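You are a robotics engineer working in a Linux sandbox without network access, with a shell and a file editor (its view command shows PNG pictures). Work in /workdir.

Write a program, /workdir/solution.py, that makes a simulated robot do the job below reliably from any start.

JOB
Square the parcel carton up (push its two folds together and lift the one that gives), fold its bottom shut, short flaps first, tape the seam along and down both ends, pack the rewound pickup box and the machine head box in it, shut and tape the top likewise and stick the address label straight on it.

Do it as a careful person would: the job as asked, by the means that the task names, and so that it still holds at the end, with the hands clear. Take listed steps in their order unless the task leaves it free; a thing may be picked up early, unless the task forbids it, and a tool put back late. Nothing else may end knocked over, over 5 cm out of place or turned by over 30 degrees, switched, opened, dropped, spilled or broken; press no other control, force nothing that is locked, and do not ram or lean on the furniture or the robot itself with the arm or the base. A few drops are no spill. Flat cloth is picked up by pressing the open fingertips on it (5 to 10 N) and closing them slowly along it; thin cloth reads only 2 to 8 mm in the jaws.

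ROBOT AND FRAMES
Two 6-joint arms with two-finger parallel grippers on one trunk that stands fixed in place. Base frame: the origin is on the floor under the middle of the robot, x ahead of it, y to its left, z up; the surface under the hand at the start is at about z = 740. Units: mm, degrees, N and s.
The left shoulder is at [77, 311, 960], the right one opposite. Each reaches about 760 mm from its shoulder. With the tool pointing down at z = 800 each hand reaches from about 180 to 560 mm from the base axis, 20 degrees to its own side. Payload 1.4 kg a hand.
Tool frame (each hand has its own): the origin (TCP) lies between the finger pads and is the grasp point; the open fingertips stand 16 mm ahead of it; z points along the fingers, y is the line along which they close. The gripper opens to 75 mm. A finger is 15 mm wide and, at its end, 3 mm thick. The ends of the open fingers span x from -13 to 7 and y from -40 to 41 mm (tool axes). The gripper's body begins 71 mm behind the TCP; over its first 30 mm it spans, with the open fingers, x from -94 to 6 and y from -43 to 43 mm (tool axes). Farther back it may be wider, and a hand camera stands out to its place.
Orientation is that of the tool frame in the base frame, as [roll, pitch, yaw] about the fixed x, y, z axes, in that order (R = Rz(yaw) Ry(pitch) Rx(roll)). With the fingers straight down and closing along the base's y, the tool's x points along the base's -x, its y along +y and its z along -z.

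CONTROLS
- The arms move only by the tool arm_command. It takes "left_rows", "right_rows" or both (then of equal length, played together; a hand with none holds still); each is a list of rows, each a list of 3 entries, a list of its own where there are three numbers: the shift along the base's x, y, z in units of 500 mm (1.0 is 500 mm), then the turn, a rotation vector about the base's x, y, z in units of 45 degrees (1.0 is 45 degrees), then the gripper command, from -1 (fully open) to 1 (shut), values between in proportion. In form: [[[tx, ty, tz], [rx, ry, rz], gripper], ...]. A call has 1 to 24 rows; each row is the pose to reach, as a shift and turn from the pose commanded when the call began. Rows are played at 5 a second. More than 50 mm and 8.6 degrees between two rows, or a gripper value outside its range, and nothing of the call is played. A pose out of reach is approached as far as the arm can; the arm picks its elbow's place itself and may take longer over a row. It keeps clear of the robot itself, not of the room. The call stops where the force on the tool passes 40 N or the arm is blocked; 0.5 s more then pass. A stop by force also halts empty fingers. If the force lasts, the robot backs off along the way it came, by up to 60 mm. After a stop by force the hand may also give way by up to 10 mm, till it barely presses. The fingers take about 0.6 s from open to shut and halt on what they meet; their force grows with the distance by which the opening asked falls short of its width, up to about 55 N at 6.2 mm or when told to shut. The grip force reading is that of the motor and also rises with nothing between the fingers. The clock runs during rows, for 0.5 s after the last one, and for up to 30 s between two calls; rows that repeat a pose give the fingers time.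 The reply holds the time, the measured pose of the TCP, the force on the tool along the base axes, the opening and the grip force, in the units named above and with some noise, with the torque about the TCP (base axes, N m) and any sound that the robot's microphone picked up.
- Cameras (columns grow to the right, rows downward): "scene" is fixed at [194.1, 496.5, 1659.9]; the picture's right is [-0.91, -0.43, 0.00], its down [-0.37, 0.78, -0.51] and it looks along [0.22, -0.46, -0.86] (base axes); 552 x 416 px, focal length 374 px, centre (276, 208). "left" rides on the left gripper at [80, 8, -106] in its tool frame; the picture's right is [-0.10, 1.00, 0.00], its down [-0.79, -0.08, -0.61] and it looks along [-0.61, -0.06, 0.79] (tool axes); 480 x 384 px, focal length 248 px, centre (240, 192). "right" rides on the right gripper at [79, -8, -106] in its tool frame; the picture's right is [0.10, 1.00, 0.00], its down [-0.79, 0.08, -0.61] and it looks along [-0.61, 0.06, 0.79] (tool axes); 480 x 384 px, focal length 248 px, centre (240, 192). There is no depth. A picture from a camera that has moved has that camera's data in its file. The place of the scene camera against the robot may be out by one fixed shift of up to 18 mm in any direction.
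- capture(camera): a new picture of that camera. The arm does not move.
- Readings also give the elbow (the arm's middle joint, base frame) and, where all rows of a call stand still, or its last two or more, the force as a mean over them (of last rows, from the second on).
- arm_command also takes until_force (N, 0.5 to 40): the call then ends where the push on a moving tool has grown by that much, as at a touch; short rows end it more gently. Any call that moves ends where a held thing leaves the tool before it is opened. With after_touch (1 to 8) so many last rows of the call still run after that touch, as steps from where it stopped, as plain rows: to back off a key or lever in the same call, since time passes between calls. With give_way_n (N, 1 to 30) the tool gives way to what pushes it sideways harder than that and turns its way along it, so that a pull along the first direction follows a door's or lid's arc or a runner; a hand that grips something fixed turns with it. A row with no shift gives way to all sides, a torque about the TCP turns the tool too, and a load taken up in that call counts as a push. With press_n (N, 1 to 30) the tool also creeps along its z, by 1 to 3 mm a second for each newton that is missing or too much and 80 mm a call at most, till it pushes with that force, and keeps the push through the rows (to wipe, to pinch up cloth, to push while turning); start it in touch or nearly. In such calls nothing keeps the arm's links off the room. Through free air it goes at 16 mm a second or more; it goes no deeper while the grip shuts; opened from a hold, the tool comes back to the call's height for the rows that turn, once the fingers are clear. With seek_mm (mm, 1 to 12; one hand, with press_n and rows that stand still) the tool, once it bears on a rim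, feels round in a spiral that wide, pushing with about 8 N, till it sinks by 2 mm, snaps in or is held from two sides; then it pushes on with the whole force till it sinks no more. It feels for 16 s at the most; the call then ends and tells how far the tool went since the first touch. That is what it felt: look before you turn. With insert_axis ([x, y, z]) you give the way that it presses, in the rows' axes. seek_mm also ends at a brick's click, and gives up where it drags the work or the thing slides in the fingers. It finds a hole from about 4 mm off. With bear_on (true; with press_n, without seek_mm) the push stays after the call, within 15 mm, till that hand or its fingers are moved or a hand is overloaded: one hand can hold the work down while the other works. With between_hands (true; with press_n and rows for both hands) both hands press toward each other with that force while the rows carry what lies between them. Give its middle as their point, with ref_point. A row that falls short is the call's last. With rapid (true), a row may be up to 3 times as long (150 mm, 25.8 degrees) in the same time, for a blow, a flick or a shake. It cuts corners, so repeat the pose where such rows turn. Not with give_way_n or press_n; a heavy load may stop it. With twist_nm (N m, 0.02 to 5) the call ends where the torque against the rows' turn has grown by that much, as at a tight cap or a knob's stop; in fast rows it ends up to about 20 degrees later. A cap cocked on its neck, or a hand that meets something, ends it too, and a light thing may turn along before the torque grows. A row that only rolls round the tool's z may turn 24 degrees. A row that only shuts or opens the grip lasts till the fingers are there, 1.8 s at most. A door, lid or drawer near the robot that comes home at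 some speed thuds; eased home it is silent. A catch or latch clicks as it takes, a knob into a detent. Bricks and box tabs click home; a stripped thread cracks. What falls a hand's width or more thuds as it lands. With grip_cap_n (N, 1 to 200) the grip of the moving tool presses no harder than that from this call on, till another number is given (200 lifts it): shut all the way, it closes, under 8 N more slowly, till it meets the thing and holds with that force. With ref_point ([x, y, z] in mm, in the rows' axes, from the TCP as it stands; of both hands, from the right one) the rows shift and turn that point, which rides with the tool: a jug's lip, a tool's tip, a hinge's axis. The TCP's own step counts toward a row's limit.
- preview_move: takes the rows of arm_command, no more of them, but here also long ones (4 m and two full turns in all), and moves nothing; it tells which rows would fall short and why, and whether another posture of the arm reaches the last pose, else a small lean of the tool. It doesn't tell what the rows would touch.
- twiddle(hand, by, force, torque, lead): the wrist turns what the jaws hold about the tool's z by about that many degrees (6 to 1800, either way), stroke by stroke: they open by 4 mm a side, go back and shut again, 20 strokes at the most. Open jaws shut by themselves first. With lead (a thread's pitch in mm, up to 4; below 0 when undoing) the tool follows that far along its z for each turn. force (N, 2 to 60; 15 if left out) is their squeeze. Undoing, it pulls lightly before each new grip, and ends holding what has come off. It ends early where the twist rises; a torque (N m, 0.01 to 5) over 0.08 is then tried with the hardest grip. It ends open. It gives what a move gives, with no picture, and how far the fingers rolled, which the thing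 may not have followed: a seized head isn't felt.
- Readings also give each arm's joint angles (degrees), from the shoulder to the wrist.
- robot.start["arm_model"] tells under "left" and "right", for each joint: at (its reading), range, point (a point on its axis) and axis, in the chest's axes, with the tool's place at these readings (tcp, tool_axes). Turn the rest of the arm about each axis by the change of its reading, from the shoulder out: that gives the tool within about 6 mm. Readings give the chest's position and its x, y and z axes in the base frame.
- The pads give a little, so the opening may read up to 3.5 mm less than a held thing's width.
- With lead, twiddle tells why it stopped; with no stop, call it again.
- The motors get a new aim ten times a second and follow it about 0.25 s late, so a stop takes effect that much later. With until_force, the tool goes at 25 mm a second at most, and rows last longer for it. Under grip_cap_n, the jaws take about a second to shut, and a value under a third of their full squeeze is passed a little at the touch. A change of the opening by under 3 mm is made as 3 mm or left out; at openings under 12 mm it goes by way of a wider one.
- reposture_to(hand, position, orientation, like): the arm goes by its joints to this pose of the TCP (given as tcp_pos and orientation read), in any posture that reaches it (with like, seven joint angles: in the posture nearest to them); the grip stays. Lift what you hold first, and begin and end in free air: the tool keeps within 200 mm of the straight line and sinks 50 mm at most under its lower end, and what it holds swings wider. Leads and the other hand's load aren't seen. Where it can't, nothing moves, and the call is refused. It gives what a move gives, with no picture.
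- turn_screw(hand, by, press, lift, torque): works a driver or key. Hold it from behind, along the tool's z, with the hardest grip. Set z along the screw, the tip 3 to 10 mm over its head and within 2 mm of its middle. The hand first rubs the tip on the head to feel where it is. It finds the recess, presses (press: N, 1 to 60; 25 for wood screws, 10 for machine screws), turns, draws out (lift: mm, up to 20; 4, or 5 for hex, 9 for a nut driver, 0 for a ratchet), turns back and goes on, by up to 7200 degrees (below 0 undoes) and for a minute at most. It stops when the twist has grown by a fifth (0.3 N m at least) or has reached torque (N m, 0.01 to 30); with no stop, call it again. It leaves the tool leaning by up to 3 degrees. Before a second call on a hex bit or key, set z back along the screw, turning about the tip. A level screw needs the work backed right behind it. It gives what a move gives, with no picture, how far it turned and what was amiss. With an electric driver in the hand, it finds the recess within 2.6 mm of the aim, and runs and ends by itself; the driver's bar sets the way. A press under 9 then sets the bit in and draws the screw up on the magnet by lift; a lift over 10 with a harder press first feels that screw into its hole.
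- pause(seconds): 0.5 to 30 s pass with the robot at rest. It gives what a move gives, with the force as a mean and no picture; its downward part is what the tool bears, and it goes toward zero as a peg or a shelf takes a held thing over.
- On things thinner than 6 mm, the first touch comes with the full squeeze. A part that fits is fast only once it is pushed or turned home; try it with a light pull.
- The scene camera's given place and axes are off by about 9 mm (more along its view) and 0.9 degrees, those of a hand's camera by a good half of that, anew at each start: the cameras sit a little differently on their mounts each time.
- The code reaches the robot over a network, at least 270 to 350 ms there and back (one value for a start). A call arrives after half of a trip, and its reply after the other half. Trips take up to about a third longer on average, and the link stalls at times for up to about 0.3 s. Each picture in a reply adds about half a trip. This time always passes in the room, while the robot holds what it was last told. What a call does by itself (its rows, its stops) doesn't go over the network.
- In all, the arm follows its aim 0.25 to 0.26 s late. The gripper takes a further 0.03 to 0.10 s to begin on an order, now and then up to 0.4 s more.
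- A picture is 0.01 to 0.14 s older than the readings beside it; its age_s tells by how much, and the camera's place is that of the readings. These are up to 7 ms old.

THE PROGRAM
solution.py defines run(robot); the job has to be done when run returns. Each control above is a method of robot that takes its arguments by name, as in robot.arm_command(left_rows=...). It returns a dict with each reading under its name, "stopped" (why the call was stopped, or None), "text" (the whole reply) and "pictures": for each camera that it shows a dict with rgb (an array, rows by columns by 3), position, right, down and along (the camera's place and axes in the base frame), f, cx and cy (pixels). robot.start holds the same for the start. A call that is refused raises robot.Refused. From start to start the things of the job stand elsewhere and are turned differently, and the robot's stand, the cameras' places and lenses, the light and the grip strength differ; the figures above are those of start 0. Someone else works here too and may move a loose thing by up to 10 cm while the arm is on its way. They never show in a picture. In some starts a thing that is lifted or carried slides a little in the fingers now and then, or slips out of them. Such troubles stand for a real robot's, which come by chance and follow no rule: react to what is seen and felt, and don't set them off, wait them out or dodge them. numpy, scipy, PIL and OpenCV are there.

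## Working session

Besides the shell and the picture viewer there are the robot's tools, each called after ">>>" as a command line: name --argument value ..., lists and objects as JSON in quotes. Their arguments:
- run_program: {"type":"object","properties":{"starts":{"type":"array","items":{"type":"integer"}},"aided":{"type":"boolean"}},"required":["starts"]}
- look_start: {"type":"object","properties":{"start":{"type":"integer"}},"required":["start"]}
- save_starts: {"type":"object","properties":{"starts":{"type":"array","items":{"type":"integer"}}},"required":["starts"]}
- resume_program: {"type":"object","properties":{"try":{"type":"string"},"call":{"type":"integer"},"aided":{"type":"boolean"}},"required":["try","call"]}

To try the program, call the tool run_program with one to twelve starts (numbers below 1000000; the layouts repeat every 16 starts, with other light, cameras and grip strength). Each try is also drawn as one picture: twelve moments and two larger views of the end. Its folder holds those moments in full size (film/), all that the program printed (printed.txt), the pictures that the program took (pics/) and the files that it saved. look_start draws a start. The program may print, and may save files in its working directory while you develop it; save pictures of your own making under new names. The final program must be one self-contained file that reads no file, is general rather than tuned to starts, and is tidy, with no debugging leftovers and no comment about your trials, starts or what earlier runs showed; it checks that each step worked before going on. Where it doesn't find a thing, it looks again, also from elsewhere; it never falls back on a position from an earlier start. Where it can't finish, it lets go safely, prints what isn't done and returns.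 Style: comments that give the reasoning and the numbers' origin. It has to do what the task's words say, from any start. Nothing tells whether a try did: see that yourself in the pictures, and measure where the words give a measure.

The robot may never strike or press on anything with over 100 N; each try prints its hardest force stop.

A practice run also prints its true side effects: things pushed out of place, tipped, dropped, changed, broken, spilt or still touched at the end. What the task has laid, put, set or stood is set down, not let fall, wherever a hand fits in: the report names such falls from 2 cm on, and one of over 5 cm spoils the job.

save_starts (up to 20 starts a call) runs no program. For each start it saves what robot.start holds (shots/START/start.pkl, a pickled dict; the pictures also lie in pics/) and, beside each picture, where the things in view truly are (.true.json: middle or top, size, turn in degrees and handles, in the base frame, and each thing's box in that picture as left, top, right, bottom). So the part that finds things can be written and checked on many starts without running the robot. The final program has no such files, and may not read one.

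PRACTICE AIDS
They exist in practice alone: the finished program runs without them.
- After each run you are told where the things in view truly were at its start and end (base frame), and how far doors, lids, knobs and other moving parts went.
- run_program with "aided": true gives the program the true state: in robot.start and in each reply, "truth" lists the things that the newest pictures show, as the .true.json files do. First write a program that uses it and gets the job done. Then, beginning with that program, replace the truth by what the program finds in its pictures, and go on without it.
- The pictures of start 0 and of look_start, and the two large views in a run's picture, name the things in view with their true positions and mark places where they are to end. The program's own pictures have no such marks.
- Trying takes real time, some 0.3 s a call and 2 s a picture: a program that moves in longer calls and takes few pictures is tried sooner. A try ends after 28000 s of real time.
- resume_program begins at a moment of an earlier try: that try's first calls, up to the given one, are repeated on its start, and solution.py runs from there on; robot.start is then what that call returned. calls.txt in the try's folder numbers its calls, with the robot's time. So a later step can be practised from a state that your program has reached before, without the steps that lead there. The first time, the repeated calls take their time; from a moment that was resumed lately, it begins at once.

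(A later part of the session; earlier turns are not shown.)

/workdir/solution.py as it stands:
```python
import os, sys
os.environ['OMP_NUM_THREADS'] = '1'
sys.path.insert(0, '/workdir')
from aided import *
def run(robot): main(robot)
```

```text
truly, at the end (base frame, mm): address label middle [320.0, -127.0, 845.0], turned -146.0 degrees; red tape gun middle [443.0, -421.0, 769.0], turned -6.0 degrees; parcel carton right wall middle [422.0, -222.0, 792.0], turned to 90.0 degrees (shut 90.0, open 0.0); parcel carton right top flap middle [400.0, -191.0, 839.0], turned to 89.7 degrees (shut 90.0, open 0.0); label feeder middle [392.0, 329.0, 789.0], turned 21.0 degrees; parcel carton back wall middle [295.0, -176.0, 792.0], turned to 90.0 degrees (shut 90.0, open 0.0); parcel carton back top flap middle [326.0, -153.0, 843.0], turned to 89.9 degrees (shut 90.0, open 0.0); olive work board middle [425.0, 242.0, 746.0], turned 21.0 degrees; parcel carton front top flap middle [388.0, -108.0, 843.0], turned to 90.0 degrees (shut 90.0, open 0.0); polishing cloth middle [497.0, -730.0, 758.0], its own corners [[435.0, -670.0, 741.0], [401.0, -746.0, 763.0], [552.0, -726.0, 741.0], [521.0, -624.0, 741.0]], 25% lying open; parcel carton left top flap middle [314.0, -71.0, 839.0], turned to 89.7 degrees (shut 90.0, open 0.0); parcel carton left wall middle [292.0, -40.0, 792.0], turned to 90.0 degrees (shut 90.0, open 0.0); carton leaflet middle [774.0, -235.0, 873.0], turned -86.0 degrees
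truly, parts that move: parcel carton left bottom flap turns from 90 (shut) to 0 (open) degrees: 0 at the start, 0 to 130.8 on the way, 89.7 at the end; parcel carton front bottom flap turns from 90 (shut) to 0 (open) degrees: 0 at the start, -1.5 to 90.3 on the way, 90 at the end; parcel carton left wall turns from 90 (shut) to 0 (open) degrees: 2 at the start, 2 to 135 on the way, 90 at the end; parcel carton back bottom flap turns from 90 (shut) to 0 (open) degrees: 0 at the start, -15.8 to 90.3 on the way, 90 at the end; parcel carton back wall turns from 90 (shut) to 0 (open) degrees: 178 at the start, 45 to 178 on the way, 90 at the end; parcel carton left top flap turns from 90 (shut) to 0 (open) degrees: 0 at the start, 0 to 127.8 on the way, 89.7 at the end; parcel carton front top flap turns from 90 (shut) to 0 (open) degrees: 0 at the start, -9.2 to 90.3 on the way, 90 at the end; parcel carton back top flap turns from 90 (shut) to 0 (open) degrees: 0 at the start, -6.1 to 90.3 on the way, 89.9 at the end
done

start 181: the program ran to its end; ended at 1383 s after 671 calls; force stops 0; side effects: none; picture: runs/100_start181/film.png
truly, at the start (base frame, mm): parcel carton middle [463.0, -134.0, 742.0], turned -86.0 degrees; rewound pickup box middle [504.0, 95.0, 772.0], turned 162.0 degrees; parcel carton inside top [418.0, -137.0, 818.0], turned -86.0 degrees; machine head box middle [532.0, 181.0, 769.0], turned 162.0 degrees; address label middle [370.0, 185.0, 827.0], turned 72.0 degrees; label feeder middle [345.0, 193.0, 789.0], turned 72.0 degrees; parcel carton left bottom flap middle [375.0, -105.0, 748.0], turned to 0.0 degrees (shut 90.0, open 0.0); parcel carton front bottom flap middle [374.0, -141.0, 742.0], turned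 to 0.0 degrees (shut 90.0, open 0.0); olive work board middle [434.0, 165.0, 746.0], turned 72.0 degrees; parcel carton left wall middle [460.0, -99.0, 748.0], turned to 2.0 degrees (shut 90.0, open 0.0); parcel carton back bottom flap middle [386.0, -290.0, 751.0], turned to 0.0 degrees (shut 90.0, open 0.0); parcel carton back wall middle [474.0, -283.0, 751.0], turned to 178.0 degrees (shut 90.0, open 0.0); parcel carton left top flap middle [545.0, -92.0, 748.0], turned to 0.0 degrees (shut 90.0, open 0.0); parcel carton front top flap middle [551.0, -127.0, 742.0], turned to 0.0 degrees (shut 90.0, open 0.0); parcel carton back top flap middle [563.0, -277.0, 751.0], turned to 0.0 degrees (shut 90.0, open 0.0)
truly, at the end (base frame, mm): parcel carton middle [424.0, -99.0, 792.0], turned -54.0 degrees; address label middle [341.0, -160.0, 845.0], turned 36.0 degrees; red tape gun middle [514.0, -609.0, 769.0], turned -5.0 degrees; label feeder middle [346.0, 193.0, 789.0], turned 73.0 degrees; polishing cloth middle [496.0, -830.0, 758.0], its own corners [[430.0, -766.0, 741.0], [401.0, -846.0, 763.0], [552.0, -826.0, 741.0], [521.0, -724.0, 741.0]], 25% lying open; olive work board middle [434.0, 165.0, 746.0], turned 72.0 degrees; parcel carton left wall middle [296.0, -54.0, 792.0], turned to 89.7 degrees (shut 90.0, open 0.0); parcel carton left top flap middle [319.0, -85.0, 839.0], turned to 89.7 degrees (shut 90.0, open 0.0); parcel carton right top flap middle [405.0, -204.0, 839.0], turned to 89.7 degrees (shut 90.0, open 0.0); parcel carton front top flap middle [393.0, -122.0, 843.0], turned to 90.0 degrees (shut 90.0, open 0.0); parcel carton back wall middle [300.0, -190.0, 792.0], turned to 90.3 degrees (shut 90.0, open 0.0); parcel carton back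 top flap middle [331.0, -168.0, 843.0], turned to 89.8 degrees (shut 90.0, open 0.0)
truly, parts that move: parcel carton left bottom flap turns from 90 (shut) to 0 (open) degrees: 0 at the start, -0.1 to 133.6 on the way, 89.7 at the end; parcel carton front bottom flap turns from 90 (shut) to 0 (open) degrees: 0 at the start, -1.5 to 90.3 on the way, 90 at the end; parcel carton left wall turns from 90 (shut) to 0 (open) degrees: 2 at the start, 2 to 135 on the way, 89.7 at the end; parcel carton back bottom flap turns from 90 (shut) to 0 (open) degrees: 0 at the start, -23.7 to 90.3 on the way, 90 at the end; parcel carton back wall turns from 90 (shut) to 0 (open) degrees: 178 at the start, 45 to 178 on the way, 90.3 at the end; parcel carton left top flap turns from 90 (shut) to 0 (open) degrees: 0 at the start, 0 to 130.7 on the way, 89.7 at the end; parcel carton front top flap turns from 90 (shut) to 0 (open) degrees: 0 at the start, -22.1 to 90.3 on the way, 90 at the end; parcel carton back top flap turns from 90 (shut) to 0 (open) degrees: 0 at the start, -5.3 to 90.3 on the way, 89.8 at the end
done

start 186: the program ran to its end; ended at 1477 s after 708 calls; force stops 0; side effects: none; picture: runs/100_start186/film.png
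truly, at the start (base frame, mm): parcel carton middle [404.0, -71.0, 742.0], turned -86.0 degrees; rewound pickup box middle [610.0, 256.0, 772.0], turned -147.0 degrees; parcel carton inside top [360.0, -75.0, 818.0], turned -86.0 degrees; machine head box middle [561.0, 332.0, 769.0], turned -147.0 degrees; address label middle [456.0, 210.0, 827.0], turned 123.0 degrees; parcel carton left bottom flap middle [317.0, -43.0, 748.0], turned to 0.0 degrees (shut 90.0, open 0.0); parcel carton front bottom flap middle [316.0, -78.0, 742.0], turned to 0.0 degrees (shut 90.0, open 0.0); parcel carton left wall middle [402.0, -36.0, 748.0], turned to 2.0 degrees (shut 90.0, open 0.0); parcel carton back bottom flap middle [327.0, -228.0, 751.0], turned to 0.0 degrees (shut 90.0, open 0.0); parcel carton back wall middle [416.0, -221.0, 751.0], turned to 178.0 degrees (shut 90.0, open 0.0); parcel carton left top flap middle [486.0, -30.0, 748.0], turned to 0.0 degrees (shut 90.0, open 0.0); parcel carton front top flap middle [493.0, -65.0, 742.0], turned to 0.0 degrees (shut 90.0, open 0.0); parcel carton back top flap middle [504.0, -214.0, 751.0], turned to 0.0 degrees (shut 90.0, open 0.0); label feeder middle [434.0, 195.0, 789.0], turned 123.0 degrees
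truly, at the end (base frame, mm): parcel carton middle [528.0, -104.0, 792.0], turned -96.0 degrees; address label middle [482.0, -62.0, 845.0], turned 172.0 degrees; red tape gun middle [374.0, -522.0, 769.0], turned -2.0 degrees; polishing cloth middle [446.0, -730.0, 758.0], its own corners [[380.0, -666.0, 741.0], [351.0, -746.0, 763.0], [502.0, -726.0, 741.0], [471.0, -624.0, 741.0]], 25% lying open; label feeder middle [434.0, 195.0, 789.0], turned 123.0 degrees; olive work board middle [512.0, 246.0, 746.0], turned 123.0 degrees; parcel carton right wall middle [439.0, -207.0, 792.0], turned to 89.8 degrees (shut 90.0, open 0.0); parcel carton left wall middle [464.0, 16.0, 792.0], turned to 89.8 degrees (shut 90.0, open 0.0); parcel carton left top flap middle [460.0, -22.0, 839.0], turned to 89.8 degrees (shut 90.0, open 0.0); parcel carton right top flap middle [443.0, -169.0, 839.0], turned to 89.8 degrees (shut 90.0, open 0.0); parcel carton back top flap middle [413.0, -91.0, 843.0], turned to 90.0 degrees (shut 90.0, open 0.0); parcel carton back wall middle [375.0, -87.0, 792.0], turned to 90.2 degrees (shut 90.0, open 0.0)
truly, parts that move: parcel carton left bottom flap turns from 90 (shut) to 0 (open) degrees: 0 at the start, 0 to 134.1 on the way, 89.7 at the end; parcel carton front bottom flap turns from 90 (shut) to 0 (open) degrees: 0 at the start, -1.5 to 90.3 on the way, 90 at the end; parcel carton left wall turns from 90 (shut) to 0 (open) degrees: 2 at the start, 2 to 135 on the way, 89.8 at the end; parcel carton back bottom flap turns from 90 (shut) to 0 (open) degrees: 0 at the start, -15.6 to 90.3 on the way, 90 at the end; parcel carton back wall turns from 90 (shut) to 0 (open) degrees: 178 at the start, 45 to 178 on the way, 90.2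 at the end; parcel carton left top flap turns from 90 (shut) to 0 (open) degrees: 0 at the start, -1.5 to 129.6 on the way, 89.8 at the end; parcel carton front top flap turns from 90 (shut) to 0 (open) degrees: 0 at the start, -12.2 to 90.3 on the way, 90.1 at the end; parcel carton back top flap turns from 90 (shut) to 0 (open) degrees: 0 at the start, -25.2 to 90.3 on the way, 90 at the end
done

start 188: the program ran to its end; ended at 1567 s after 719 calls; force stops 0; side effects: none; picture: runs/100_start188/film.png
truly, at the start (base frame, mm): rewound pickup box middle [421.0, -23.0, 772.0], turned 131.0 degrees; parcel carton inside top [343.0, -240.0, 818.0], turned -90.0 degrees; machine head box middle [490.0, 36.0, 769.0], turned 131.0 degrees; address label middle [354.0, 124.0, 827.0], turned 41.0 degrees; parcel carton back bottom flap middle [299.0, -390.0, 751.0], turned to 0.0 degrees (shut 90.0, open 0.0); parcel carton back wall middle [388.0, -390.0, 751.0], turned to 178.0 degrees (shut 90.0, open 0.0); parcel carton front bottom flap middle [299.0, -240.0, 742.0], turned to 0.0 degrees (shut 90.0, open 0.0); parcel carton left bottom flap middle [303.0, -205.0, 748.0], turned to 0.0 degrees (shut 90.0, open 0.0); parcel carton left wall middle [388.0, -205.0, 748.0], turned to 2.0 degrees (shut 90.0, open 0.0); parcel carton back top flap middle [477.0, -390.0, 751.0], turned to 0.0 degrees (shut 90.0, open 0.0); parcel carton front top flap middle [477.0, -240.0, 742.0], turned to 0.0 degrees (shut 90.0, open 0.0); parcel carton left top flap middle [473.0, -205.0, 748.0], turned to 0.0 degrees (shut 90.0, open 0.0); label feeder middle [337.0, 143.0, 789.0], turned 41.0 degrees; red tape gun middle [428.0, -630.0, 769.0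], turned 0.0 degrees; olive work board middle [398.0, 73.0, 746.0], turned 41.0 degrees; carton leaflet middle [728.0, -310.0, 873.0], turned -90.0 degrees
truly, at the end (base frame, mm): parcel carton middle [435.0, -227.0, 792.0], turned -59.0 degrees; address label middle [347.0, -280.0, 845.0], turned 30.0 degrees; red tape gun middle [420.0, -632.0, 769.0], turned 0.0 degrees; label feeder middle [338.0, 144.0, 789.0], turned 42.0 degrees; polishing cloth middle [444.0, -881.0, 755.0], its own corners [[336.0, -809.0, 741.0], [348.0, -897.0, 764.0], [502.0, -876.0, 741.0], [469.0, -771.0, 741.0]], 26% lying open; parcel carton right wall middle [428.0, -362.0, 792.0], turned to 89.7 degrees (shut 90.0, open 0.0); olive work board middle [398.0, 73.0, 746.0], turned 41.0 degrees; parcel carton right top flap middle [408.0, -330.0, 839.0], turned to 89.7 degrees (shut 90.0, open 0.0); parcel carton back wall middle [304.0, -307.0, 792.0], turned to 90.3 degrees (shut 90.0, open 0.0); parcel carton back top flap middle [337.0, -287.0, 843.0], turned to 90.0 degrees (shut 90.0, open 0.0); parcel carton front top flap middle [402.0, -247.0, 843.0], turned to 90.0 degrees (shut 90.0, open 0.0); parcel carton left top flap middle [331.0, -204.0, 839.0], turned to 89.7 degrees (shut 90.0, open 0.0)
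truly, parts that move: parcel carton back bottom flap turns from 90 (shut) to 0 (open) degrees: 0 at the start, -23.7 to 90.3 on the way, 90 at the end; parcel carton back wall turns from 90 (shut) to 0 (open) degrees: 178 at the start, 45 to 178 on the way, 90.3 at the end; parcel carton front bottom flap turns from 90 (shut) to 0 (open) degrees: 0 at the start, -1.5 to 90.3 on the way, 90 at the end; parcel carton left bottom flap turns from 90 (shut) to 0 (open) degrees: 0 at the start, -0.7 to 134.8 on the way, 89.7 at the end; parcel carton left wall turns from 90 (shut) to 0 (open) degrees: 2 at the start, 2 to 135 on the way, 89.7 at the end; parcel carton back top flap turns from 90 (shut) to 0 (open) degrees: 0 at the start, -5.5 to 90.3 on the way, 90 at the end; parcel carton front top flap turns from 90 (shut) to 0 (open) degrees: 0 at the start, -11.2 to 90.3 on the way, 90 at the end; parcel carton left top flap turns from 90 (shut) to 0 (open) degrees: 0 at the start, 0 to 130.4 on the way, 89.7 at the end
done

start 189: the program ran to its end; ended at 940 s after 459 calls; force stops 1, the hardest at 40 N; side effects: boxed pickup is still touched; picture: runs/100_start189/film.png
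truly, at the start (base frame, mm): parcel carton middle [493.0, -21.0, 742.0], turned -90.0 degrees; rewound pickup box middle [606.0, 382.0, 772.0], turned -90.0 degrees; parcel carton inside top [448.0, -21.0, 818.0], turned -90.0 degrees; machine head box middle [516.0, 382.0, 769.0], turned -90.0 degrees; address label middle [561.0, 227.0, 827.0], turned 180.0 degrees; parcel carton front bottom flap middle [404.0, -21.0, 742.0], turned to 0.0 degrees (shut 90.0, open 0.0); parcel carton left bottom flap middle [408.0, 15.0, 748.0], turned to 0.0 degrees (shut 90.0, open 0.0); parcel carton back bottom flap middle [404.0, -170.0, 751.0], turned to 0.0 degrees (shut 90.0, open 0.0); parcel carton left wall middle [493.0, 14.0, 748.0], turned to 2.0 degrees (shut 90.0, open 0.0); parcel carton back wall middle [493.0, -171.0, 751.0], turned to 178.0 degrees (shut 90.0, open 0.0); parcel carton left top flap middle [578.0, 14.0, 748.0], turned to 0.0 degrees (shut 90.0, open 0.0); parcel carton front top flap middle [582.0, -21.0, 742.0], turned to 0.0 degrees (shut 90.0, open 0.0); parcel carton back top flap middle [582.0, -171.0, 751.0], turned to 0.0 degrees (shut 90.0, open 0.0); label feeder middle [561.0, 201.0, 789.0], turned 180.0 degrees
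truly, at the end (base frame, mm): parcel carton middle [481.0, -82.0, 792.0], turned -49.0 degrees; rewound pickup box middle [444.0, -170.0, 874.0], turned -50.0 degrees; machine head box middle [478.0, -127.0, 764.0], turned 129.0 degrees; address label middle [561.0, 227.0, 827.0], turned 180.0 degrees; parcel carton right top flap middle [496.0, -216.0, 878.0], turned to 0.1 degrees (shut 90.0, open 0.0); parcel carton back top flap middle [365.0, -181.0, 882.0], turned to 1.0 degrees (shut 90.0, open 0.0); parcel carton right wall middle [496.0, -217.0, 793.0], turned to 90.2 degrees (shut 90.0, open 0.0); parcel carton front top flap middle [482.0, -81.0, 881.0], turned to -0.9 degrees (shut 90.0, open 0.0); parcel carton back wall middle [364.0, -182.0, 793.0], turned to 89.8 degrees (shut 90.0, open 0.0); parcel carton right bottom flap middle [471.0, -187.0, 746.0], turned to 89.7 degrees (shut 90.0, open 0.0); parcel carton front bottom flap middle [452.0, -107.0, 742.0], turned to 90.0 degrees (shut 90.0, open 0.0); parcel carton left top flap middle [350.0, -47.0, 878.0], turned to 0.0 degrees (shut 90.0, open 0.0); parcel carton left bottom flap middle [374.0, -76.0, 746.0], turned to 89.7 degrees (shut 90.0, open 0.0); parcel carton left wall middle [350.0, -47.0, 793.0], turned to 90.2 degrees (shut 90.0, open 0.0); red tape gun middle [482.0, -539.0, 769.0], turned 30.0 degrees; carton leaflet middle [873.0, -145.0, 873.0], turned -83.0 degrees
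truly, parts that move: parcel carton front bottom flap turns from 90 (shut) to 0 (open) degrees: 0 at the start, -1.5 to 90.3 on the way, 90 at the end; parcel carton left bottom flap turns from 90 (shut) to 0 (open) degrees: 0 at the start, 0 to 133.9 on the way, 89.7 at the end; parcel carton back bottom flap turns from 90 (shut) to 0 (open) degrees: 0 at the start, -15.7 to 90.3 on the way, 89.8 at the end; parcel carton left wall turns from 90 (shut) to 0 (open) degrees: 2 at the start, 2 to 135 on the way, 90.2 at the end; parcel carton back wall turns from 90 (shut) to 0 (open) degrees: 178 at the start, 45 to 178 on the way, 89.8 at the end; parcel carton left top flap turns from 90 (shut) to 0 (open) degrees: 0 at the start, 0 to 1 on the way, 0 at the end; parcel carton front top flap turns from 90 (shut) to 0 (open) degrees: 0 at the start, -12.1 to 15.2 on the way, -0.9 at the end; parcel carton back top flap turns from 90 (shut) to 0 (open) degrees: 0 at the start, -6.2 to 8 on the way, 1 at the end

start 191: the program ran to its end; ended at 1348 s after 662 calls; force stops 0; side effects: none; picture: runs/100_start191/film.png
truly, at the start (base frame, mm): parcel carton middle [468.0, -90.0, 742.0], turned -68.0 degrees; rewound pickup box middle [516.0, 191.0, 772.0], turned 80.0 degrees; parcel carton inside top [427.0, -107.0, 818.0], turned -68.0 degrees; machine head box middle [604.0, 175.0, 769.0], turned 80.0 degrees; address label middle [588.0, 335.0, 827.0], turned -10.0 degrees; parcel carton left bottom flap middle [376.0, -89.0, 748.0], turned to 0.0 degrees (shut 90.0, open 0.0); parcel carton front bottom flap middle [386.0, -123.0, 742.0], turned to 0.0 degrees (shut 90.0, open 0.0); parcel carton left wall middle [455.0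, -57.0, 748.0], turned to 2.0 degrees (shut 90.0, open 0.0); parcel carton back bottom flap middle [442.0, -262.0, 751.0], turned to 0.0 degrees (shut 90.0, open 0.0); parcel carton left top flap middle [533.0, -25.0, 748.0], turned to 0.0 degrees (shut 90.0, open 0.0); parcel carton front top flap middle [550.0, -57.0, 742.0], turned to 0.0 degrees (shut 90.0, open 0.0); parcel carton back wall middle [524.0, -229.0, 751.0], turned to 178.0 degrees (shut 90.0, open 0.0); label feeder middle [593.0, 361.0, 789.0], turned -10.0 degrees; parcel carton back top flap middle [606.0, -195.0, 751.0], turned to 0.0 degrees (shut 90.0, open 0.0); olive work board middle [576.0, 270.0, 746.0], turned -10.0 degrees
truly, at the end (base frame, mm): address label middle [364.0, -140.0, 845.0], turned -141.0 degrees; red tape gun middle [547.0, -471.0, 769.0], turned -5.0 degrees; polishing cloth middle [546.0, -680.0, 758.0], its own corners [[480.0, -616.0, 741.0], [451.0, -696.0, 763.0], [602.0, -676.0, 741.0], [571.0, -574.0, 741.0]], 25% lying open; parcel carton right wall middle [458.0, -201.0, 792.0], turned to 89.4 degrees (shut 90.0, open 0.0); parcel carton right top flap middle [432.0, -173.0, 839.0], turned to 89.7 degrees (shut 90.0, open 0.0); parcel carton back wall middle [326.0, -169.0, 792.0], turned to 90.6 degrees (shut 90.0, open 0.0); parcel carton back top flap middle [355.0, -144.0, 843.0], turned to 90.0 degrees (shut 90.0, open 0.0); label feeder middle [593.0, 361.0, 789.0], turned -10.0 degrees; olive work board middle [576.0, 270.0, 746.0], turned -10.0 degrees; parcel carton front top flap middle [412.0, -92.0, 843.0], turned to 90.0 degrees (shut 90.0, open 0.0); parcel carton left wall middle [309.0, -34.0, 792.0], turned to 89.4 degrees (shut 90.0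, open 0.0); parcel carton left top flap middle [335.0, -63.0, 839.0], turned to 89.7 degrees (shut 90.0, open 0.0)
truly, parts that move: parcel carton left bottom flap turns from 90 (shut) to 0 (open) degrees: 0 at the start, 0 to 132.8 on the way, 89.7 at the end; parcel carton front bottom flap turns from 90 (shut) to 0 (open) degrees: 0 at the start, -1.5 to 90.3 on the way, 90 at the end; parcel carton left wall turns from 90 (shut) to 0 (open) degrees: 2 at the start, 2 to 135 on the way, 89.4 at the end; parcel carton back bottom flap turns from 90 (shut) to 0 (open) degrees: 0 at the start, -28.7 to 90.3 on the way, 90 at the end; parcel carton left top flap turns from 90 (shut) to 0 (open) degrees: 0 at the start, 0 to 130 on the way, 89.7 at the end; parcel carton front top flap turns from 90 (shut) to 0 (open) degrees: 0 at the start, -14.8 to 90.3 on the way, 90 at the end; parcel carton back wall turns from 90 (shut) to 0 (open) degrees: 178 at the start, 45 to 178 on the way, 90.6 at the end; parcel carton back top flap turns from 90 (shut) to 0 (open) degrees: 0 at the start, -25.9 to 90.3 on the way, 90 at the end
done
```

```bash
cd /workdir && python build.py && awk '/== pack/{f=1} f' runs/100_start189/log.txt | cut -c1-230
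```

```text
2792 lines
undefined attrs {'foot', 'c', 'skew', 'R'}
undefined names set()
== pack2 call 357 t733 real 1116 | bB=90 fB=90 lB=90 lW=90 rB=90 in[423 -132 748] y-49 t90
   plan left best_place (404, 393, 775, 92, 0, 0, 0, 0, 0) 20
   see #362 machine head box 2v [513 386 90] err[-3 4 -0] o0.87 i0.80 s0.60
#365 t751 box taken l:e[-2 -1 -6]F[-0 0 2]o50 r:e[0 1 0]F[0 -0 -0]o74 
#368 t758 box down l:e[2 0 14]F[2 -1 -8]o50 
#372 t764 box put l:e[-0 -0 -2]F[-0 0 1]o75 
   see #374 machine head box 2v [409 395 92] err[-3 5 0] o0.87 i0.76 s0.50
== pack2 call 374 t764 real 1177 | bB=90 fB=90 lB=90 lW=90 rB=90 in[423 -132 748] y-49 t90
   plan left packing ('machine head box', 180, -24) 9
   plan left ease (45, 0, 28, 0, 0) 20
   see #380 machine head box 2v [408 395 93] err[-4 5 1] o0.59 i0.72 s0.47
#383 t778 box taken l:e[-1 -0 -1]F[0 -0 1]o50 r:e[1 0 0]F[0 0 -0]o74 
   see #384 carton 1v [417 -131 131 90 1 -1 3 -3] err[-6 1 0 -0 1 -1 2 -2] o0.74 i0.98 s1.00
   see #387 hold 1v [-1 -0 -0 -1 1 1]  o0.56 i0.99 s0.84
   plan left packing ('machine head box', 180, -20) 6
#391 t799 box down l:e[5 -4 20]F[3 -2 -4]o50 
#395 t806 box put l:e[-1 0 5]F[-0 -0 -1]o60 
   see #401 carton 1v [418 -130 132 89 1 -1 2 -2] err[-5 2 1 -1 1 -1 1 -1] o0.73 i0.94 s1.00
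   see #402 machine head box 1v [472 -118 -55] err[-5 9 -2] o0.29 i0.90 s1.00
== pack2 call 402 t816 real 1271 | bB=90 fB=90 lB=90 lW=90 rB=90 in[423 -132 748] y-49 t90
   plan left best_place (550, 383, 792, -156, 15, 0, 0, 180, -12) 20
   see #408 rewound pickup box 2v [603 384 90] err[-3 2 0] o0.69 i0.49 s0.51
   see #408 rewound pickup box 2v [602 384 90] err[-4 2 0] o0.69 i0.49 s0.51
#411 t838 box taken l:e[-3 1 -11]F[-0 -0 3]o54 r:e[1 -0 0]F[0 0 -0]o74 
#414 t846 box down l:e[2 0 19]F[2 1 -6]o54 
#418 t852 box put l:e[-2 -1 -4]F[-0 -0 1]o75 
   see #420 rewound pickup box 2v [561 386 -158] err[-1 3 0] o0.75 i0.69 s0.50
== pack2 call 420 t852 real 1329 | bB=90 fB=90 lB=90 lW=90 rB=90 in[423 -132 748] y-49 t90
   plan left packing ('rewound pickup box', 0, 16) 6
   plan left ease (45, 0, 28, 180, 0) 20
   see #426 rewound pickup box 2v [562 386 -157] err[0 3 1] o0.65 i0.77 s0.48
#429 t865 box taken l:e[-1 0 -3]F[-1 -0 1]o52 r:e[1 -0 0]F[-0 0 -0]o74 
   see #430 carton 1v [420 -128 131 90 1 -1 1 1] err[-3 3 -0 0 1 -1 -0 2] o0.80 i0.95 s1.00
   see #433 hold 1v [-0 0 1 1 0 0]  o0.80 i0.94 s0.84
   plan left packing ('rewound pickup box', 0, 0) 5
  #437 ! stopped in row 6 (left hand): the force on the tool passed its limit at 40 N (the readings are from after the stop); the commanded pose is now the measured one
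  TROUBLE stopped in row 6 (left hand): the force on the tool passed its limit at 40 N (the readings are from after the  @ pack:1017 put_box:937
== regroup2 call 439 t884 real 1382 | bB=90 fB=90 lB=90 lW=90 rB=90 in[423 -132 748] y-49 t90
  TROUBLE the left hand finds no free way @ regroup:1284 let_go_safely:1279 put_box:934 go:85
== regroup2 call 443 t889 real 1401 | bB=90 fB=90 lB=90 lW=90 rB=90 in[423 -132 748] y-49 t90
  TROUBLE the left hand finds no free way @ regroup:1284 let_go_safely:1279 put_box:934 go:85
== regroup2 call 447 t902 real 1430 | bB=90 fB=90 lB=90 lW=90 rB=90 in[423 -132 748] y-49 t90
  TROUBLE the left hand finds no free way @ regroup:1284 let_go_safely:1279 put_box:934 go:85
== regroup2 call 451 t914 real 1458 | bB=90 fB=90 lB=90 lW=90 rB=90 in[423 -132 748] y-49 t90
  TROUBLE the left hand finds no free way @ regroup:1284 let_go_safely:1279 put_box:934 go:85
== regroup2 call 455 t927 real 1486 | bB=90 fB=90 lB=90 lW=90 rB=90 in[423 -132 748] y-49 t90
  TROUBLE the left hand finds no free way @ regroup:1284 let_go_safely:1279 put_box:934 go:85
== regroup2 call 459 t940 real 1515 | bB=90 fB=90 lB=90 lW=90 rB=90 in[423 -132 748] y-49 t90
CUT
bias [0.2, 0.1, -0.0, 1.3, -1.2, -0.7, 0.7, 3.7, 0.4] [-0.2, 0.1, 0.0, -0.3, 0.8, -0.1, -4.8, -0.1, 0.1]
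```

```bash
cd /workdir && for d in runs/100_*; do echo == $d; grep -E "see #[0-9]+ (laid|label)|TROUBLE" $d/log.txt | cut -c1-150; done
```

```text
== runs/100_start176
   see #632 laid 2v [491 -150 -107 6] err[2 5 -1] z[845.0, 873.0] askew -2 o0.86 i0.97 s0.95
   see #643 laid 2v [496 -132 -102 5] err[1 4 -1] z[845.0, 861.0] askew 3 o0.96 i0.98 s0.94
   see #659 label 1v [497 -130 -102] err[1 4 0] z[845.0, 846.0] askew 2 o1.00 i0.99 s1.00
   see #680 label 1v [497 -130 -102] err[1 4 0] z[845.0, 846.0] askew 2 o1.00 i0.98 s1.00
== runs/100_start177
   see #773 laid 2v [374 -240 -66 5] err[-1 9 -1] z[845.0, 865.0] askew 0 o0.94 i0.97 s0.82
   see #789 label 1v [373 -237 -66] err[0 10 -0] z[845.0, 846.0] askew -1 o1.00 i0.95 s1.00
   see #810 label 1v [373 -236 -66] err[0 11 -0] z[845.0, 846.0] askew -1 o1.00 i0.95 s1.00
== runs/100_start179
  TROUBLE stopped in row 5 (left hand): the held thing left the tool; the commanded pose is now the measured one @ pack:1013 go:81
   see #592 laid 2v [382 -110 -56 5] err[3 1 -0] z[845.0, 859.0] askew 0 o0.93 i0.97 s0.80
   see #608 label 1v [382 -109 -56] err[4 1 -0] z[845.0, 847.0] askew 0 o1.00 i1.00 s1.00
   see #629 label 1v [382 -109 -56] err[4 1 -0] z[845.0, 846.0] askew 0 o1.00 i1.00 s1.00
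== runs/100_start180
   see #593 laid 2v [314 -123 -56 6] err[-6 5 0] z[845.0, 854.0] askew -2 o0.93 i0.99 s0.94
   see #610 label 1v [313 -122 -56] err[-7 5 -0] z[845.0, 846.0] askew -2 o0.75 i0.99 s1.00
   see #631 label 1v [313 -122 -56] err[-7 5 -0] z[845.0, 845.0] askew -2 o0.79 i1.00 s1.00
== runs/100_start181
   see #606 laid 2v [350 -148 122 5] err[4 5 0] z[845.0, 857.0] askew -4 o0.94 i0.99 s0.92
   see #619 laid 2v [345 -155 126 6] err[4 4 0] z[845.0, 857.0] askew 0 o0.94 i0.99 s0.90
   see #636 label 1v [345 -155 126] err[4 5 0] z[845.0, 846.0] askew 0 o1.00 i1.00 s1.00
   see #657 label 1v [345 -155 126] err[4 5 0] z[845.0, 846.0] askew 0 o1.00 i1.00 s1.00
== runs/100_start184
  TROUBLE a fingertip has slipped over its fold @ square_up:168 push_open:236
   see #675 laid 2v [438 -109 -51 5] err[7 -0 -0] z[845.0, 860.0] askew -2 o0.86 i0.99 s0.88
   see #691 label 1v [438 -109 -51] err[7 -1 0] z[845.0, 846.0] askew -2 o0.86 i1.00 s1.00
   see #712 label 1v [438 -109 -51] err[7 -1 0] z[845.0, 846.0] askew -2 o0.86 i1.00 s1.00
== runs/100_start185
   see #562 laid 2v [403 -155 -48 6] err[-4 1 0] z[845.0, 859.0] askew -1 o0.98 i0.99 s0.84
   see #578 label 1v [402 -155 -47] err[-4 0 1] z[845.0, 845.0] askew -1 o1.00 i1.00 s1.00
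   see #599 label 1v [403 -155 -47] err[-3 0 1] z[845.0, 845.0] askew -1 o1.00 i1.00 s1.00
== runs/100_start186
   see #657 laid 2v [484 -60 -98 5] err[2 3 -0] z[845.0, 860.0] askew -1 o0.96 i0.98 s0.91
   see #673 label 1v [483 -60 -98] err[1 2 -0] z[845.0, 846.0] askew -2 o1.00 i0.99 s1.00
   see #694 label 1v [483 -60 -98] err[1 2 -0] z[845.0, 846.0] askew -2 o1.00 i0.98 s1.00
== runs/100_start188
  TROUBLE the roller has left the seam @ tape:781 lay_strip:896 roll:832
  TROUBLE stopped in row 1 (right hand): the held thing left the tool; the commanded pose is now the measured one @ pack:1013 go:81
   see #667 laid 2v [339 -278 119 6] err[-8 1 0] z[845.0, 857.0] askew -2 o0.96 i0.99 s0.91
   see #684 label 1v [340 -279 120] err[-7 1 -0] z[845.0, 845.0] askew -1 o1.00 i0.99 s1.00
   see #705 label 1v [340 -279 120] err[-7 1 -0] z[845.0, 845.0] askew -1 o1.00 i0.99 s1.00
== runs/100_start189
  TROUBLE stopped in row 6 (left hand): the force on the tool passed its limit at 40 N (the readings are from after the  @ pack:1017 put_box:937
  TROUBLE the left hand finds no free way @ regroup:1284 let_go_safely:1279 put_box:934 go:85
  TROUBLE the left hand finds no free way @ regroup:1284 let_go_safely:1279 put_box:934 go:85
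  TROUBLE the left hand finds no free way @ regroup:1284 let_go_safely:1279 put_box:934 go:85
  TROUBLE the left hand finds no free way @ regroup:1284 let_go_safely:1279 put_box:934 go:85
  TROUBLE the left hand finds no free way @ regroup:1284 let_go_safely:1279 put_box:934 go:85
== runs/100_start190
  TROUBLE the rewound pickup box has been moved @ pack:1009 take_box:920 confirm:346
   see #578 laid 2v [370 -155 -61 5] err[-9 4 -1] z[845.0, 860.0] askew -1 o0.98 i0.98 s0.81
   see #594 label 1v [369 -154 -60] err[-9 3 -0] z[845.0, 846.0] askew -1 o1.00 i0.99 s1.00
   see #615 label 1v [369 -153 -60] err[-9 4 -0] z[845.0, 846.0] askew -1 o1.00 i0.99 s1.00
== runs/100_start191
   see #612 laid 2v [360 -140 -50 5] err[-5 1 1] z[845.0, 863.0] askew -2 o0.92 i0.99 s0.87
   see #628 label 1v [357 -141 -51] err[-7 -1 -0] z[845.0, 847.0] askew -2 o0.83 i1.00 s1.00
   see #649 label 1v [357 -141 -51] err[-7 -1 -0] z[845.0, 845.0] askew -2 o0.83 i1.00 s1.00
```

View /workdir/runs/100_start189/film.png

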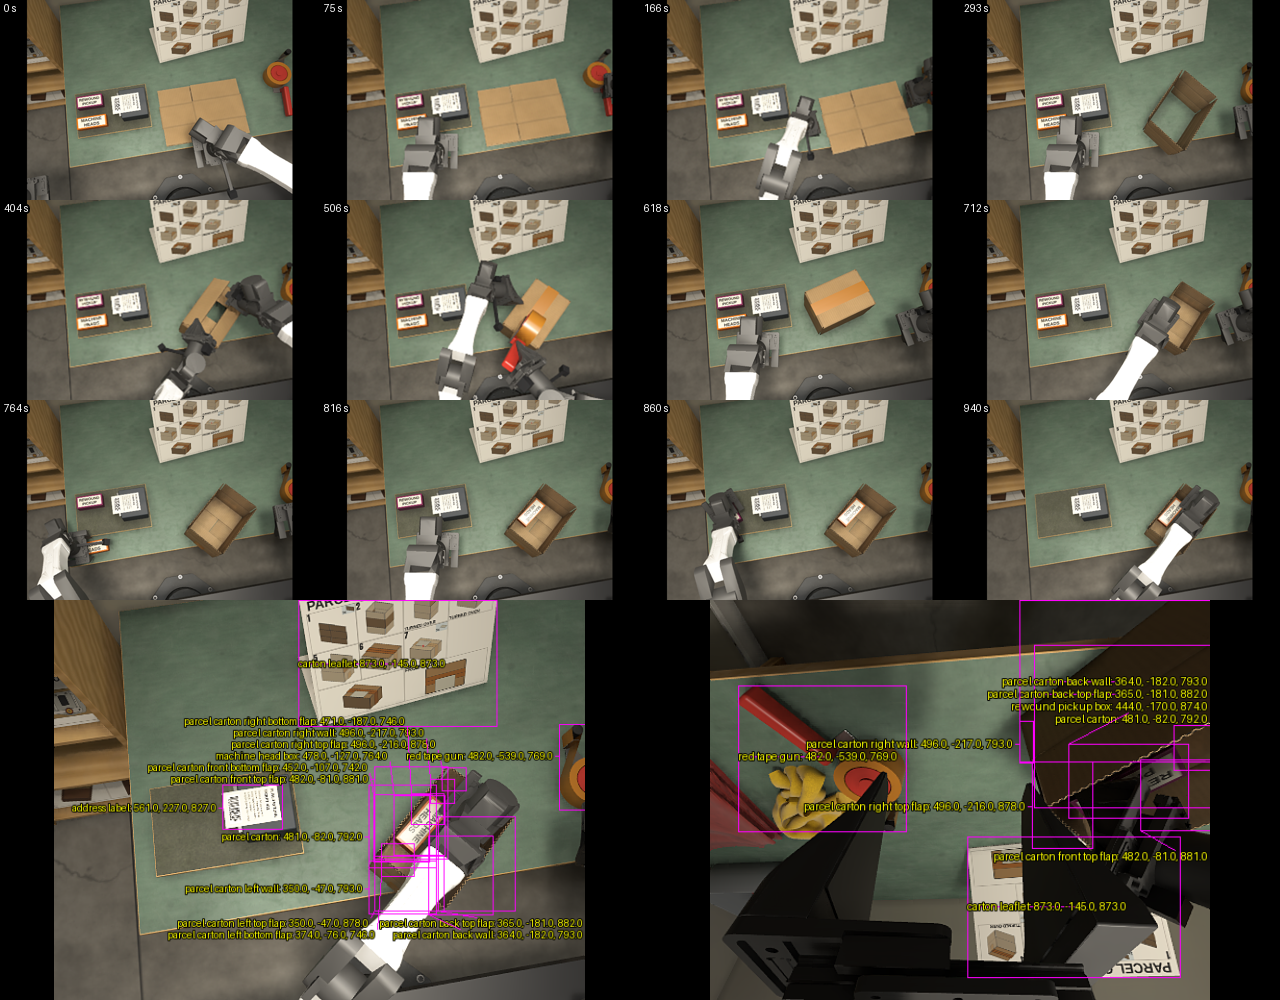

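```bash
cd /workdir && sed -n 914,1085p job.py && sed -n 1258,1330p job.py
```

```text
        self.note('taped')

    # ------------------------------------------------------------ packing

    def take_box(self, hand, name, grip):
        self.go(hand, self.taking(hand, self.goods[name], grip)[0])
        self.confirm(name, hand)
        self.move(hand, *self.taking(hand, self.goods[name], grip)[:2], step=12)
        self.settle(hand)
        self.grip(hand, GOODS[name][1] - 8)
        self.hold = box_grip(*grip[:4])  # a box that is taken aslant comes straight in the jaws
        corners = np.array(grid((-.5, .5), (-.5, .5), (-1, 0), (0,))) * (*GOODS[name], 0)
        self.carry(hand, name, GOODS[name][1], corners, BOX_WEIGHT, corners.mean(0)[:3])
        self.move(hand, Way(self.taking(hand, self.goods[name], grip)[2].p), step=15)
        self.note('box taken')

    def put_box(self, hand, course, opening=75):
        """Lowers the box till it is felt to stand. Friction alone keeps the hand up to 5 mm off its aim."""
        ways = [Way(*within(box, self.hold), self.want[hand].opening, FREE) for box in course]
        way = ways[-1]
        self.go(hand, ways[0])
        self.move(hand, *ways[:-1], raised(way, 20), step=18)
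        for depth in 13, 24, 35:
            self.move(hand, raised(way, -depth), step=6)
            self.note('box down')
            if self.error(hand)[0][2] > 8:
                break
        # It may have slid by 20 mm in the fingers; the other box is 35 mm high.
        height = self.pose(hand)[0][2] - way.p[2]
        if abs(height) > 26:
            self.move(hand, *ways[-2::-1], step=15)
            raise Trouble(f'the {self.held[hand]} does not come to stand')
        self.unload(hand, course[-1])
        self.move(hand, *[raised(way, min(height, 0) - 4)] * 2)
        self.grip(hand, opening)
        self.move(hand, raised(way, 30, opening), step=10)
        self.move(hand, *[w._replace(opening=opening) for w in ways[-2::-1]], step=20)
        self.note('box put')

    def taking(self, hand, box, grip):
        """Over the box, at it, and lifted. Upward the reach gets shorter, so the hand draws in a little."""
        way = Way(*within(box, box_grip(*grip)), 75)
        inward = unit((BASE[hand] - way.p) * V(1, 1, 0))
        return [backed(way, 36), way, way._replace(p=way.p + Z * 28 + inward * 4)]

    def rate_taking(self, name, hand, grip, places=None):
        paths = [self.taking(hand, box, grip) for box in places or [self.goods[name]]]
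        return np.minimum(self.rate(hand, paths, self.room(name, 'board'), self.things['board']), 20)

    def packing_course(self, name, hold, end, tip):
        """The box on its way in. The hand, 194 mm long with its camera, must keep between
        the short flaps; it may lean toward the middle, off the long wall."""
        size, (P, radii) = GOODS[name], hand_points('right', 60)
        x = (hold.p + P @ hold.R.T)[:, 0]
        middle = (max(size[0] / 2, (x + radii).max()) + min(-size[0] / 2, (x - radii).min())) / 2
        return [Pose(self.carton.at(-middle * cos(end), self.beside * k, size[2] + CARD + 5 - HALF[2] + up),
                     self.carton.R @ exp(X * tip * k) @ Rz(end))
                for up, k in [(184, .3), (125, .45), (62, 1), (0, 1)]]

    def pack(self):
        """Puts in the box that is easier to take. The first one, tipped, comes to lie at the far wall."""
        tips = range(-24, 25 if self.packed else -7, 4)
        boxes, turns = self.room('carton', *GOODS), grid((0, 180), tips)

        def card():
            """A flap that leans in gives way to the hand."""
            return self.carton.walls() + [self.carton.flap_box(side, min(angle, 0)) for side, angle in self.flaps.items()]

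        def packing(name, hold, *turn):
            return [Way(*within(box, hold), 60) for box in self.packing_course(name, hold, *turn)]

        def ease(name, hand, grip):
            return max((self.rate_taking(name, hand, (*grip, aslant))[0] - abs(aslant) / 3, aslant)
                       for aslant in (0, -10, 10))

        def packers(name):
            """The hands and grips that have about the most room in the carton, with that room."""
            room = {(hand, grip): self.rate(hand, [packing(name, box_grip(*grip), *turn) for turn in turns], boxes, card()).max()
                    for hand, grip in grid(HANDS, PACKING_GRIPS)}
            return {packer: score for packer, score in room.items() if score > min(max(room.values()), 6) - 3}

        self.things['carton'] = self.card()
        rooms = {name: packers(name) for name in reversed(GOODS) if name not in self.packed}
        eases = {name: max(ease(name, *packer)[0] for packer in room) for name, room in rooms.items()}
        name = max(rooms, key=lambda name: (name in self.fetched, min(eases[name], 12)))
        just_fetched = self.done[-1] == 'pack' and name in self.fetched
        if eases[name] < (0 if just_fetched else 9) or self.setbacks % 3 == 2 and not just_fetched:
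            self.fetched.add(name)
            return self.bring_near(name, rooms[name])
        hand, grip = max(rooms[name], key=lambda packer: min(ease(name, *packer)[0], 15) + min(rooms[name][packer], 10) - packer[1][0] / 10)
        _, hold, end, tip = self.plan(hand, packing, [(name, box_grip(*grip), *turn) for turn in turns], boxes, card())
        score, aslant = ease(name, hand, grip)
        self.planned(hand, ease, (*grip, aslant), score)
        self.park(OTHER[hand], self.carton.c, self.goods[name].p,
                  ways=packing(name, hold, end, tip)[:1] + self.taking(hand, self.goods[name], grip))
        self.take_box(hand, name, (*grip, aslant))
        # Over the carton the box will hide it from the hand's camera, and the arm from the other one.
        self.look_at('carton')
        self.things['carton'] = self.card()
        self.go(hand, packing(name, hold, end, tip)[0]._replace(opening=None))
        self.hold = self.grip_on_box(hand, name, self.hold)
        option = self.plan(hand, packing, [(name, self.hold, end, tip) for tip in tips], boxes, card(),
                           lambda *option: abs(option[-1]) / 8)
        self.put_box(hand, self.packing_course(*option), GOODS[name][1] + 10)
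        self.check_packed(name)

    def check_packed(self, name):
        """The box may lie hidden behind a wall; then it will do that the carton has stayed where it was."""
        before, self.goods[name] = self.carton.c, self.goods[name]._replace(p=self.carton.at(0, self.beside * 1.25, 0))
        self.count_packed(name)
        self.find('carton')
        found = self.locate(name, [self.view('scene')], 40)[0]
        if found.inside > .65 and self.in_carton(V(*found.values[:2], 0)):
            self.goods[name] = self.goods[name]._replace(p=V(*found.values[:2], TABLE))
            self.count_packed(name)
        elif np.linalg.norm(self.carton.c - before) > 45:
            self.packed.remove(name)
            self.lost.add(name)
            raise Trouble(f'the {name} may have been put beside the carton')

    def count_packed(self, name):
        """The next box goes beside this one, with 12 mm between them for a finger."""
        self.packed += [name] * (name not in self.packed)
        self.things.pop(name, None)
        self.landmarks.pop(name, None)
        y = (self.goods[name].p - self.carton.c) @ self.carton.R[:, 1]
        self.beside = np.clip(y - 63 * np.sign(y), -38, 38)

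    def bring_near(self, name, packers):
        """Sets a box down, on the table or the board, where one of these hands and grips can take it."""
        size, board = GOODS[name], self.things['board'][0]
        places = np.random.default_rng(self.setbacks).uniform((self.edge + 25, -220, 0), (680, 400, 360), (5000, 3))
        axes = Rotation.from_euler('z', places[:, 2:], degrees=True).as_matrix()

        def corners(scale):
            outline = np.array(grid((-.5, 0, .5), (-.5, .5), (0,))) * size * (*scale, 0)
            return (places * V(1, 1, 0) + Z * (TABLE + 6))[:, None] + outline @ np.swapaxes(axes, 1, 2)

        on_board = box_distance(corners((.6, .9)), board).max(1) < 0
        outside = corners((1.15, 1.8)) + Z * 14 * on_board[:, None, None]
        free = (clearance(outside, 0, self.room(name), 0) > 5) & (corners((.6, 1))[..., 0].min(1) > self.edge)
        places = [Pose(V(x, y, TABLE + size[2] + board.size[2] * up), R)
                  for (x, y, _), R, up in zip(places[free], axes[free], on_board[free])]
        # Stretched beyond 500 mm, an arm is least sure of its place.
        then = np.max([self.rate_taking(name, hand, grip, places)
                       - [max(np.linalg.norm((box.p - BASE[hand])[:2]) - 500, 0) / 10 for box in places] for hand, grip in packers], 0)
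        good = np.flatnonzero(then > then.max() - 8)
        places, then = [places[i] for i in good], then[good]

        def first(hand, grip):
            lean, _, along, _, aslant = grip
            return self.rate_taking(name, hand, grip)[0], abs(lean) / 12 + abs(along) / 10 + abs(aslant) / 3

        def best_place(hand, grip):
            score, cost = first(hand, grip)
            there = np.minimum(then, self.rate_taking(name, hand, grip[:4], places))
            merit = (min(score, there.max()) + there - cost
                     - [np.linalg.norm(box.p - self.goods[name].p) / 150 for box in places])
            return merit.max(), min(score, there[merit.argmax()]), merit.argmax(), hand, grip

        options = grid(HANDS, grid((-15, 0, 15, 28, 40, 50), (0,), (0, -25), (0, 180), (0, -12, 12)))
        options.sort(key=lambda option: -np.subtract(*first(*option)))
        options = [(hand, grip) for hand, grip in options[:12]
                   if self.route(hand, self.taking(hand, self.goods[name], grip)[0], self.room()) is not None] or options
        _, score, place, hand, grip = max(best_place(*option) for option in options[:8])
        place = places[place]
        self.planned(hand, best_place, (*place.p, azimuth(place.R[:, 0]), *grip), score)
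        self.park(OTHER[hand], self.goods[name].p, place.p, ways=self.taking(hand, place, grip))
        self.take_box(hand, name, grip)
        self.put_box(hand, [Pose(place.p + Z * 28, place.R), place])
        self.look_at(name, hand)

            return self.pack,
        return (self.fold_short, unfolded[0]) if unfolded else (self.shut,)

    def let_go_safely(self):
        """Takes all force off, and sets down what a hand carries. A hand that keeps the flaps shut stays."""
        self.stretch = .06
        for hand in HANDS[self.holding:]:
            name = self.held[hand]
            if name and self.opening(hand) < (10 if name == 'gun' else GOODS[name][1] - 6.5):
                self.unload(hand, within(Pose(*self.pose(hand)), inverse(self.hold)))
                self.lost.add(name)
            if not self.held[hand]:
                self.load[hand], self.carries[hand] = (0.0, 0 * Z), None
            self.move(hand, Way(*self.pose(hand), push=FREE))
            if not self.held[hand] and self.opening(hand) > .9:
                self.grip(hand, min(self.opening(hand) + 30, 75))
        for hand in HANDS[self.holding:]:
            if clearance(*arm_balls(hand, *self.want[hand][:3])[:2], self.room()) < 20:
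                self.move(hand, backed(raised(self.want[hand], 25), 25 * (not self.held[hand])), step=15)
        for hand, name in self.held.items():
            if name in GOODS:
                self.put_box(hand, [Pose(self.goods[name].p + Z * 28, self.goods[name].R), self.goods[name]])
            elif name and not self.holding:
                self.put_gun(self.gun_home if self.checked == 2 and self.rate_gun(self.hold, self.gun_home) > 5 else self.gun_rest)

    def regroup(self):
        self.let_go_safely()
        for name in sorted(self.lost - {'carton'}):
            self.find(name, HANDS[self.holding:], 220)
            if name in GOODS and self.in_carton(self.goods[name].p):
                self.count_packed(name)
        if not self.holding:
            self.find('carton')

    def work(self, step=None):
        tries, failures, step = Counter(), Counter(), step or self.next_step()
        while step:
            key = step[0].__name__, self.taped, len(self.packed), *[arg for arg in step[1:] if isinstance(arg, str)]
            tries[key] += 1
            if tries[key] > {'square_up': 8, 'bring_to_spot': 8, 'tape': 7, 'pack': 9, 'stick_label': 4, 'regroup': 20}.get(key[0], 5):
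                raise Trouble(f'{key[0]} does not succeed')
            if self.reply['time'] > 2400:  # nearly twice what the steps take in all
                raise Trouble('too much has gone wrong')
            self.setbacks = failures[key]
            self.begin(step)
            try:
                step[0](*step[1:])
                self.done.append(key[0])
                step = self.next_step()
            except Exception as trouble:  # a fit that breaks down or a refused call is a failed step, too
                self.troubled(trouble)
                failures[key] += not isinstance(trouble, Moved)
                step = self.next_step() if isinstance(trouble, Moved) else (self.regroup,)

    def give_up(self):
        """Sets down what is held, takes the hands away as far as that can be done, and tells what is left."""
        self.holding = False
        for action in self.let_go_safely, *[functools.partial(self.park, hand, self.eye - Z) for hand in HANDS]:
            try:
                action()
            except Exception as trouble:
                self.troubled(trouble)
        parts = {'squaring the carton up': self.carton, 'shutting and taping its bottom': self.checked > 0,
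                 **{f'packing the {name}': name in self.packed for name in GOODS},
                 'shutting and taping its top': self.checked > 1, 'sticking the label on': 'press_label' in self.done,
                 'putting the tape gun back': self.gun_home is None}
        print('Not done:', '; '.join(part for part, done in parts.items() if not done))


def run(robot):
    job = Job(robot)
    try:
        job.survey()
```

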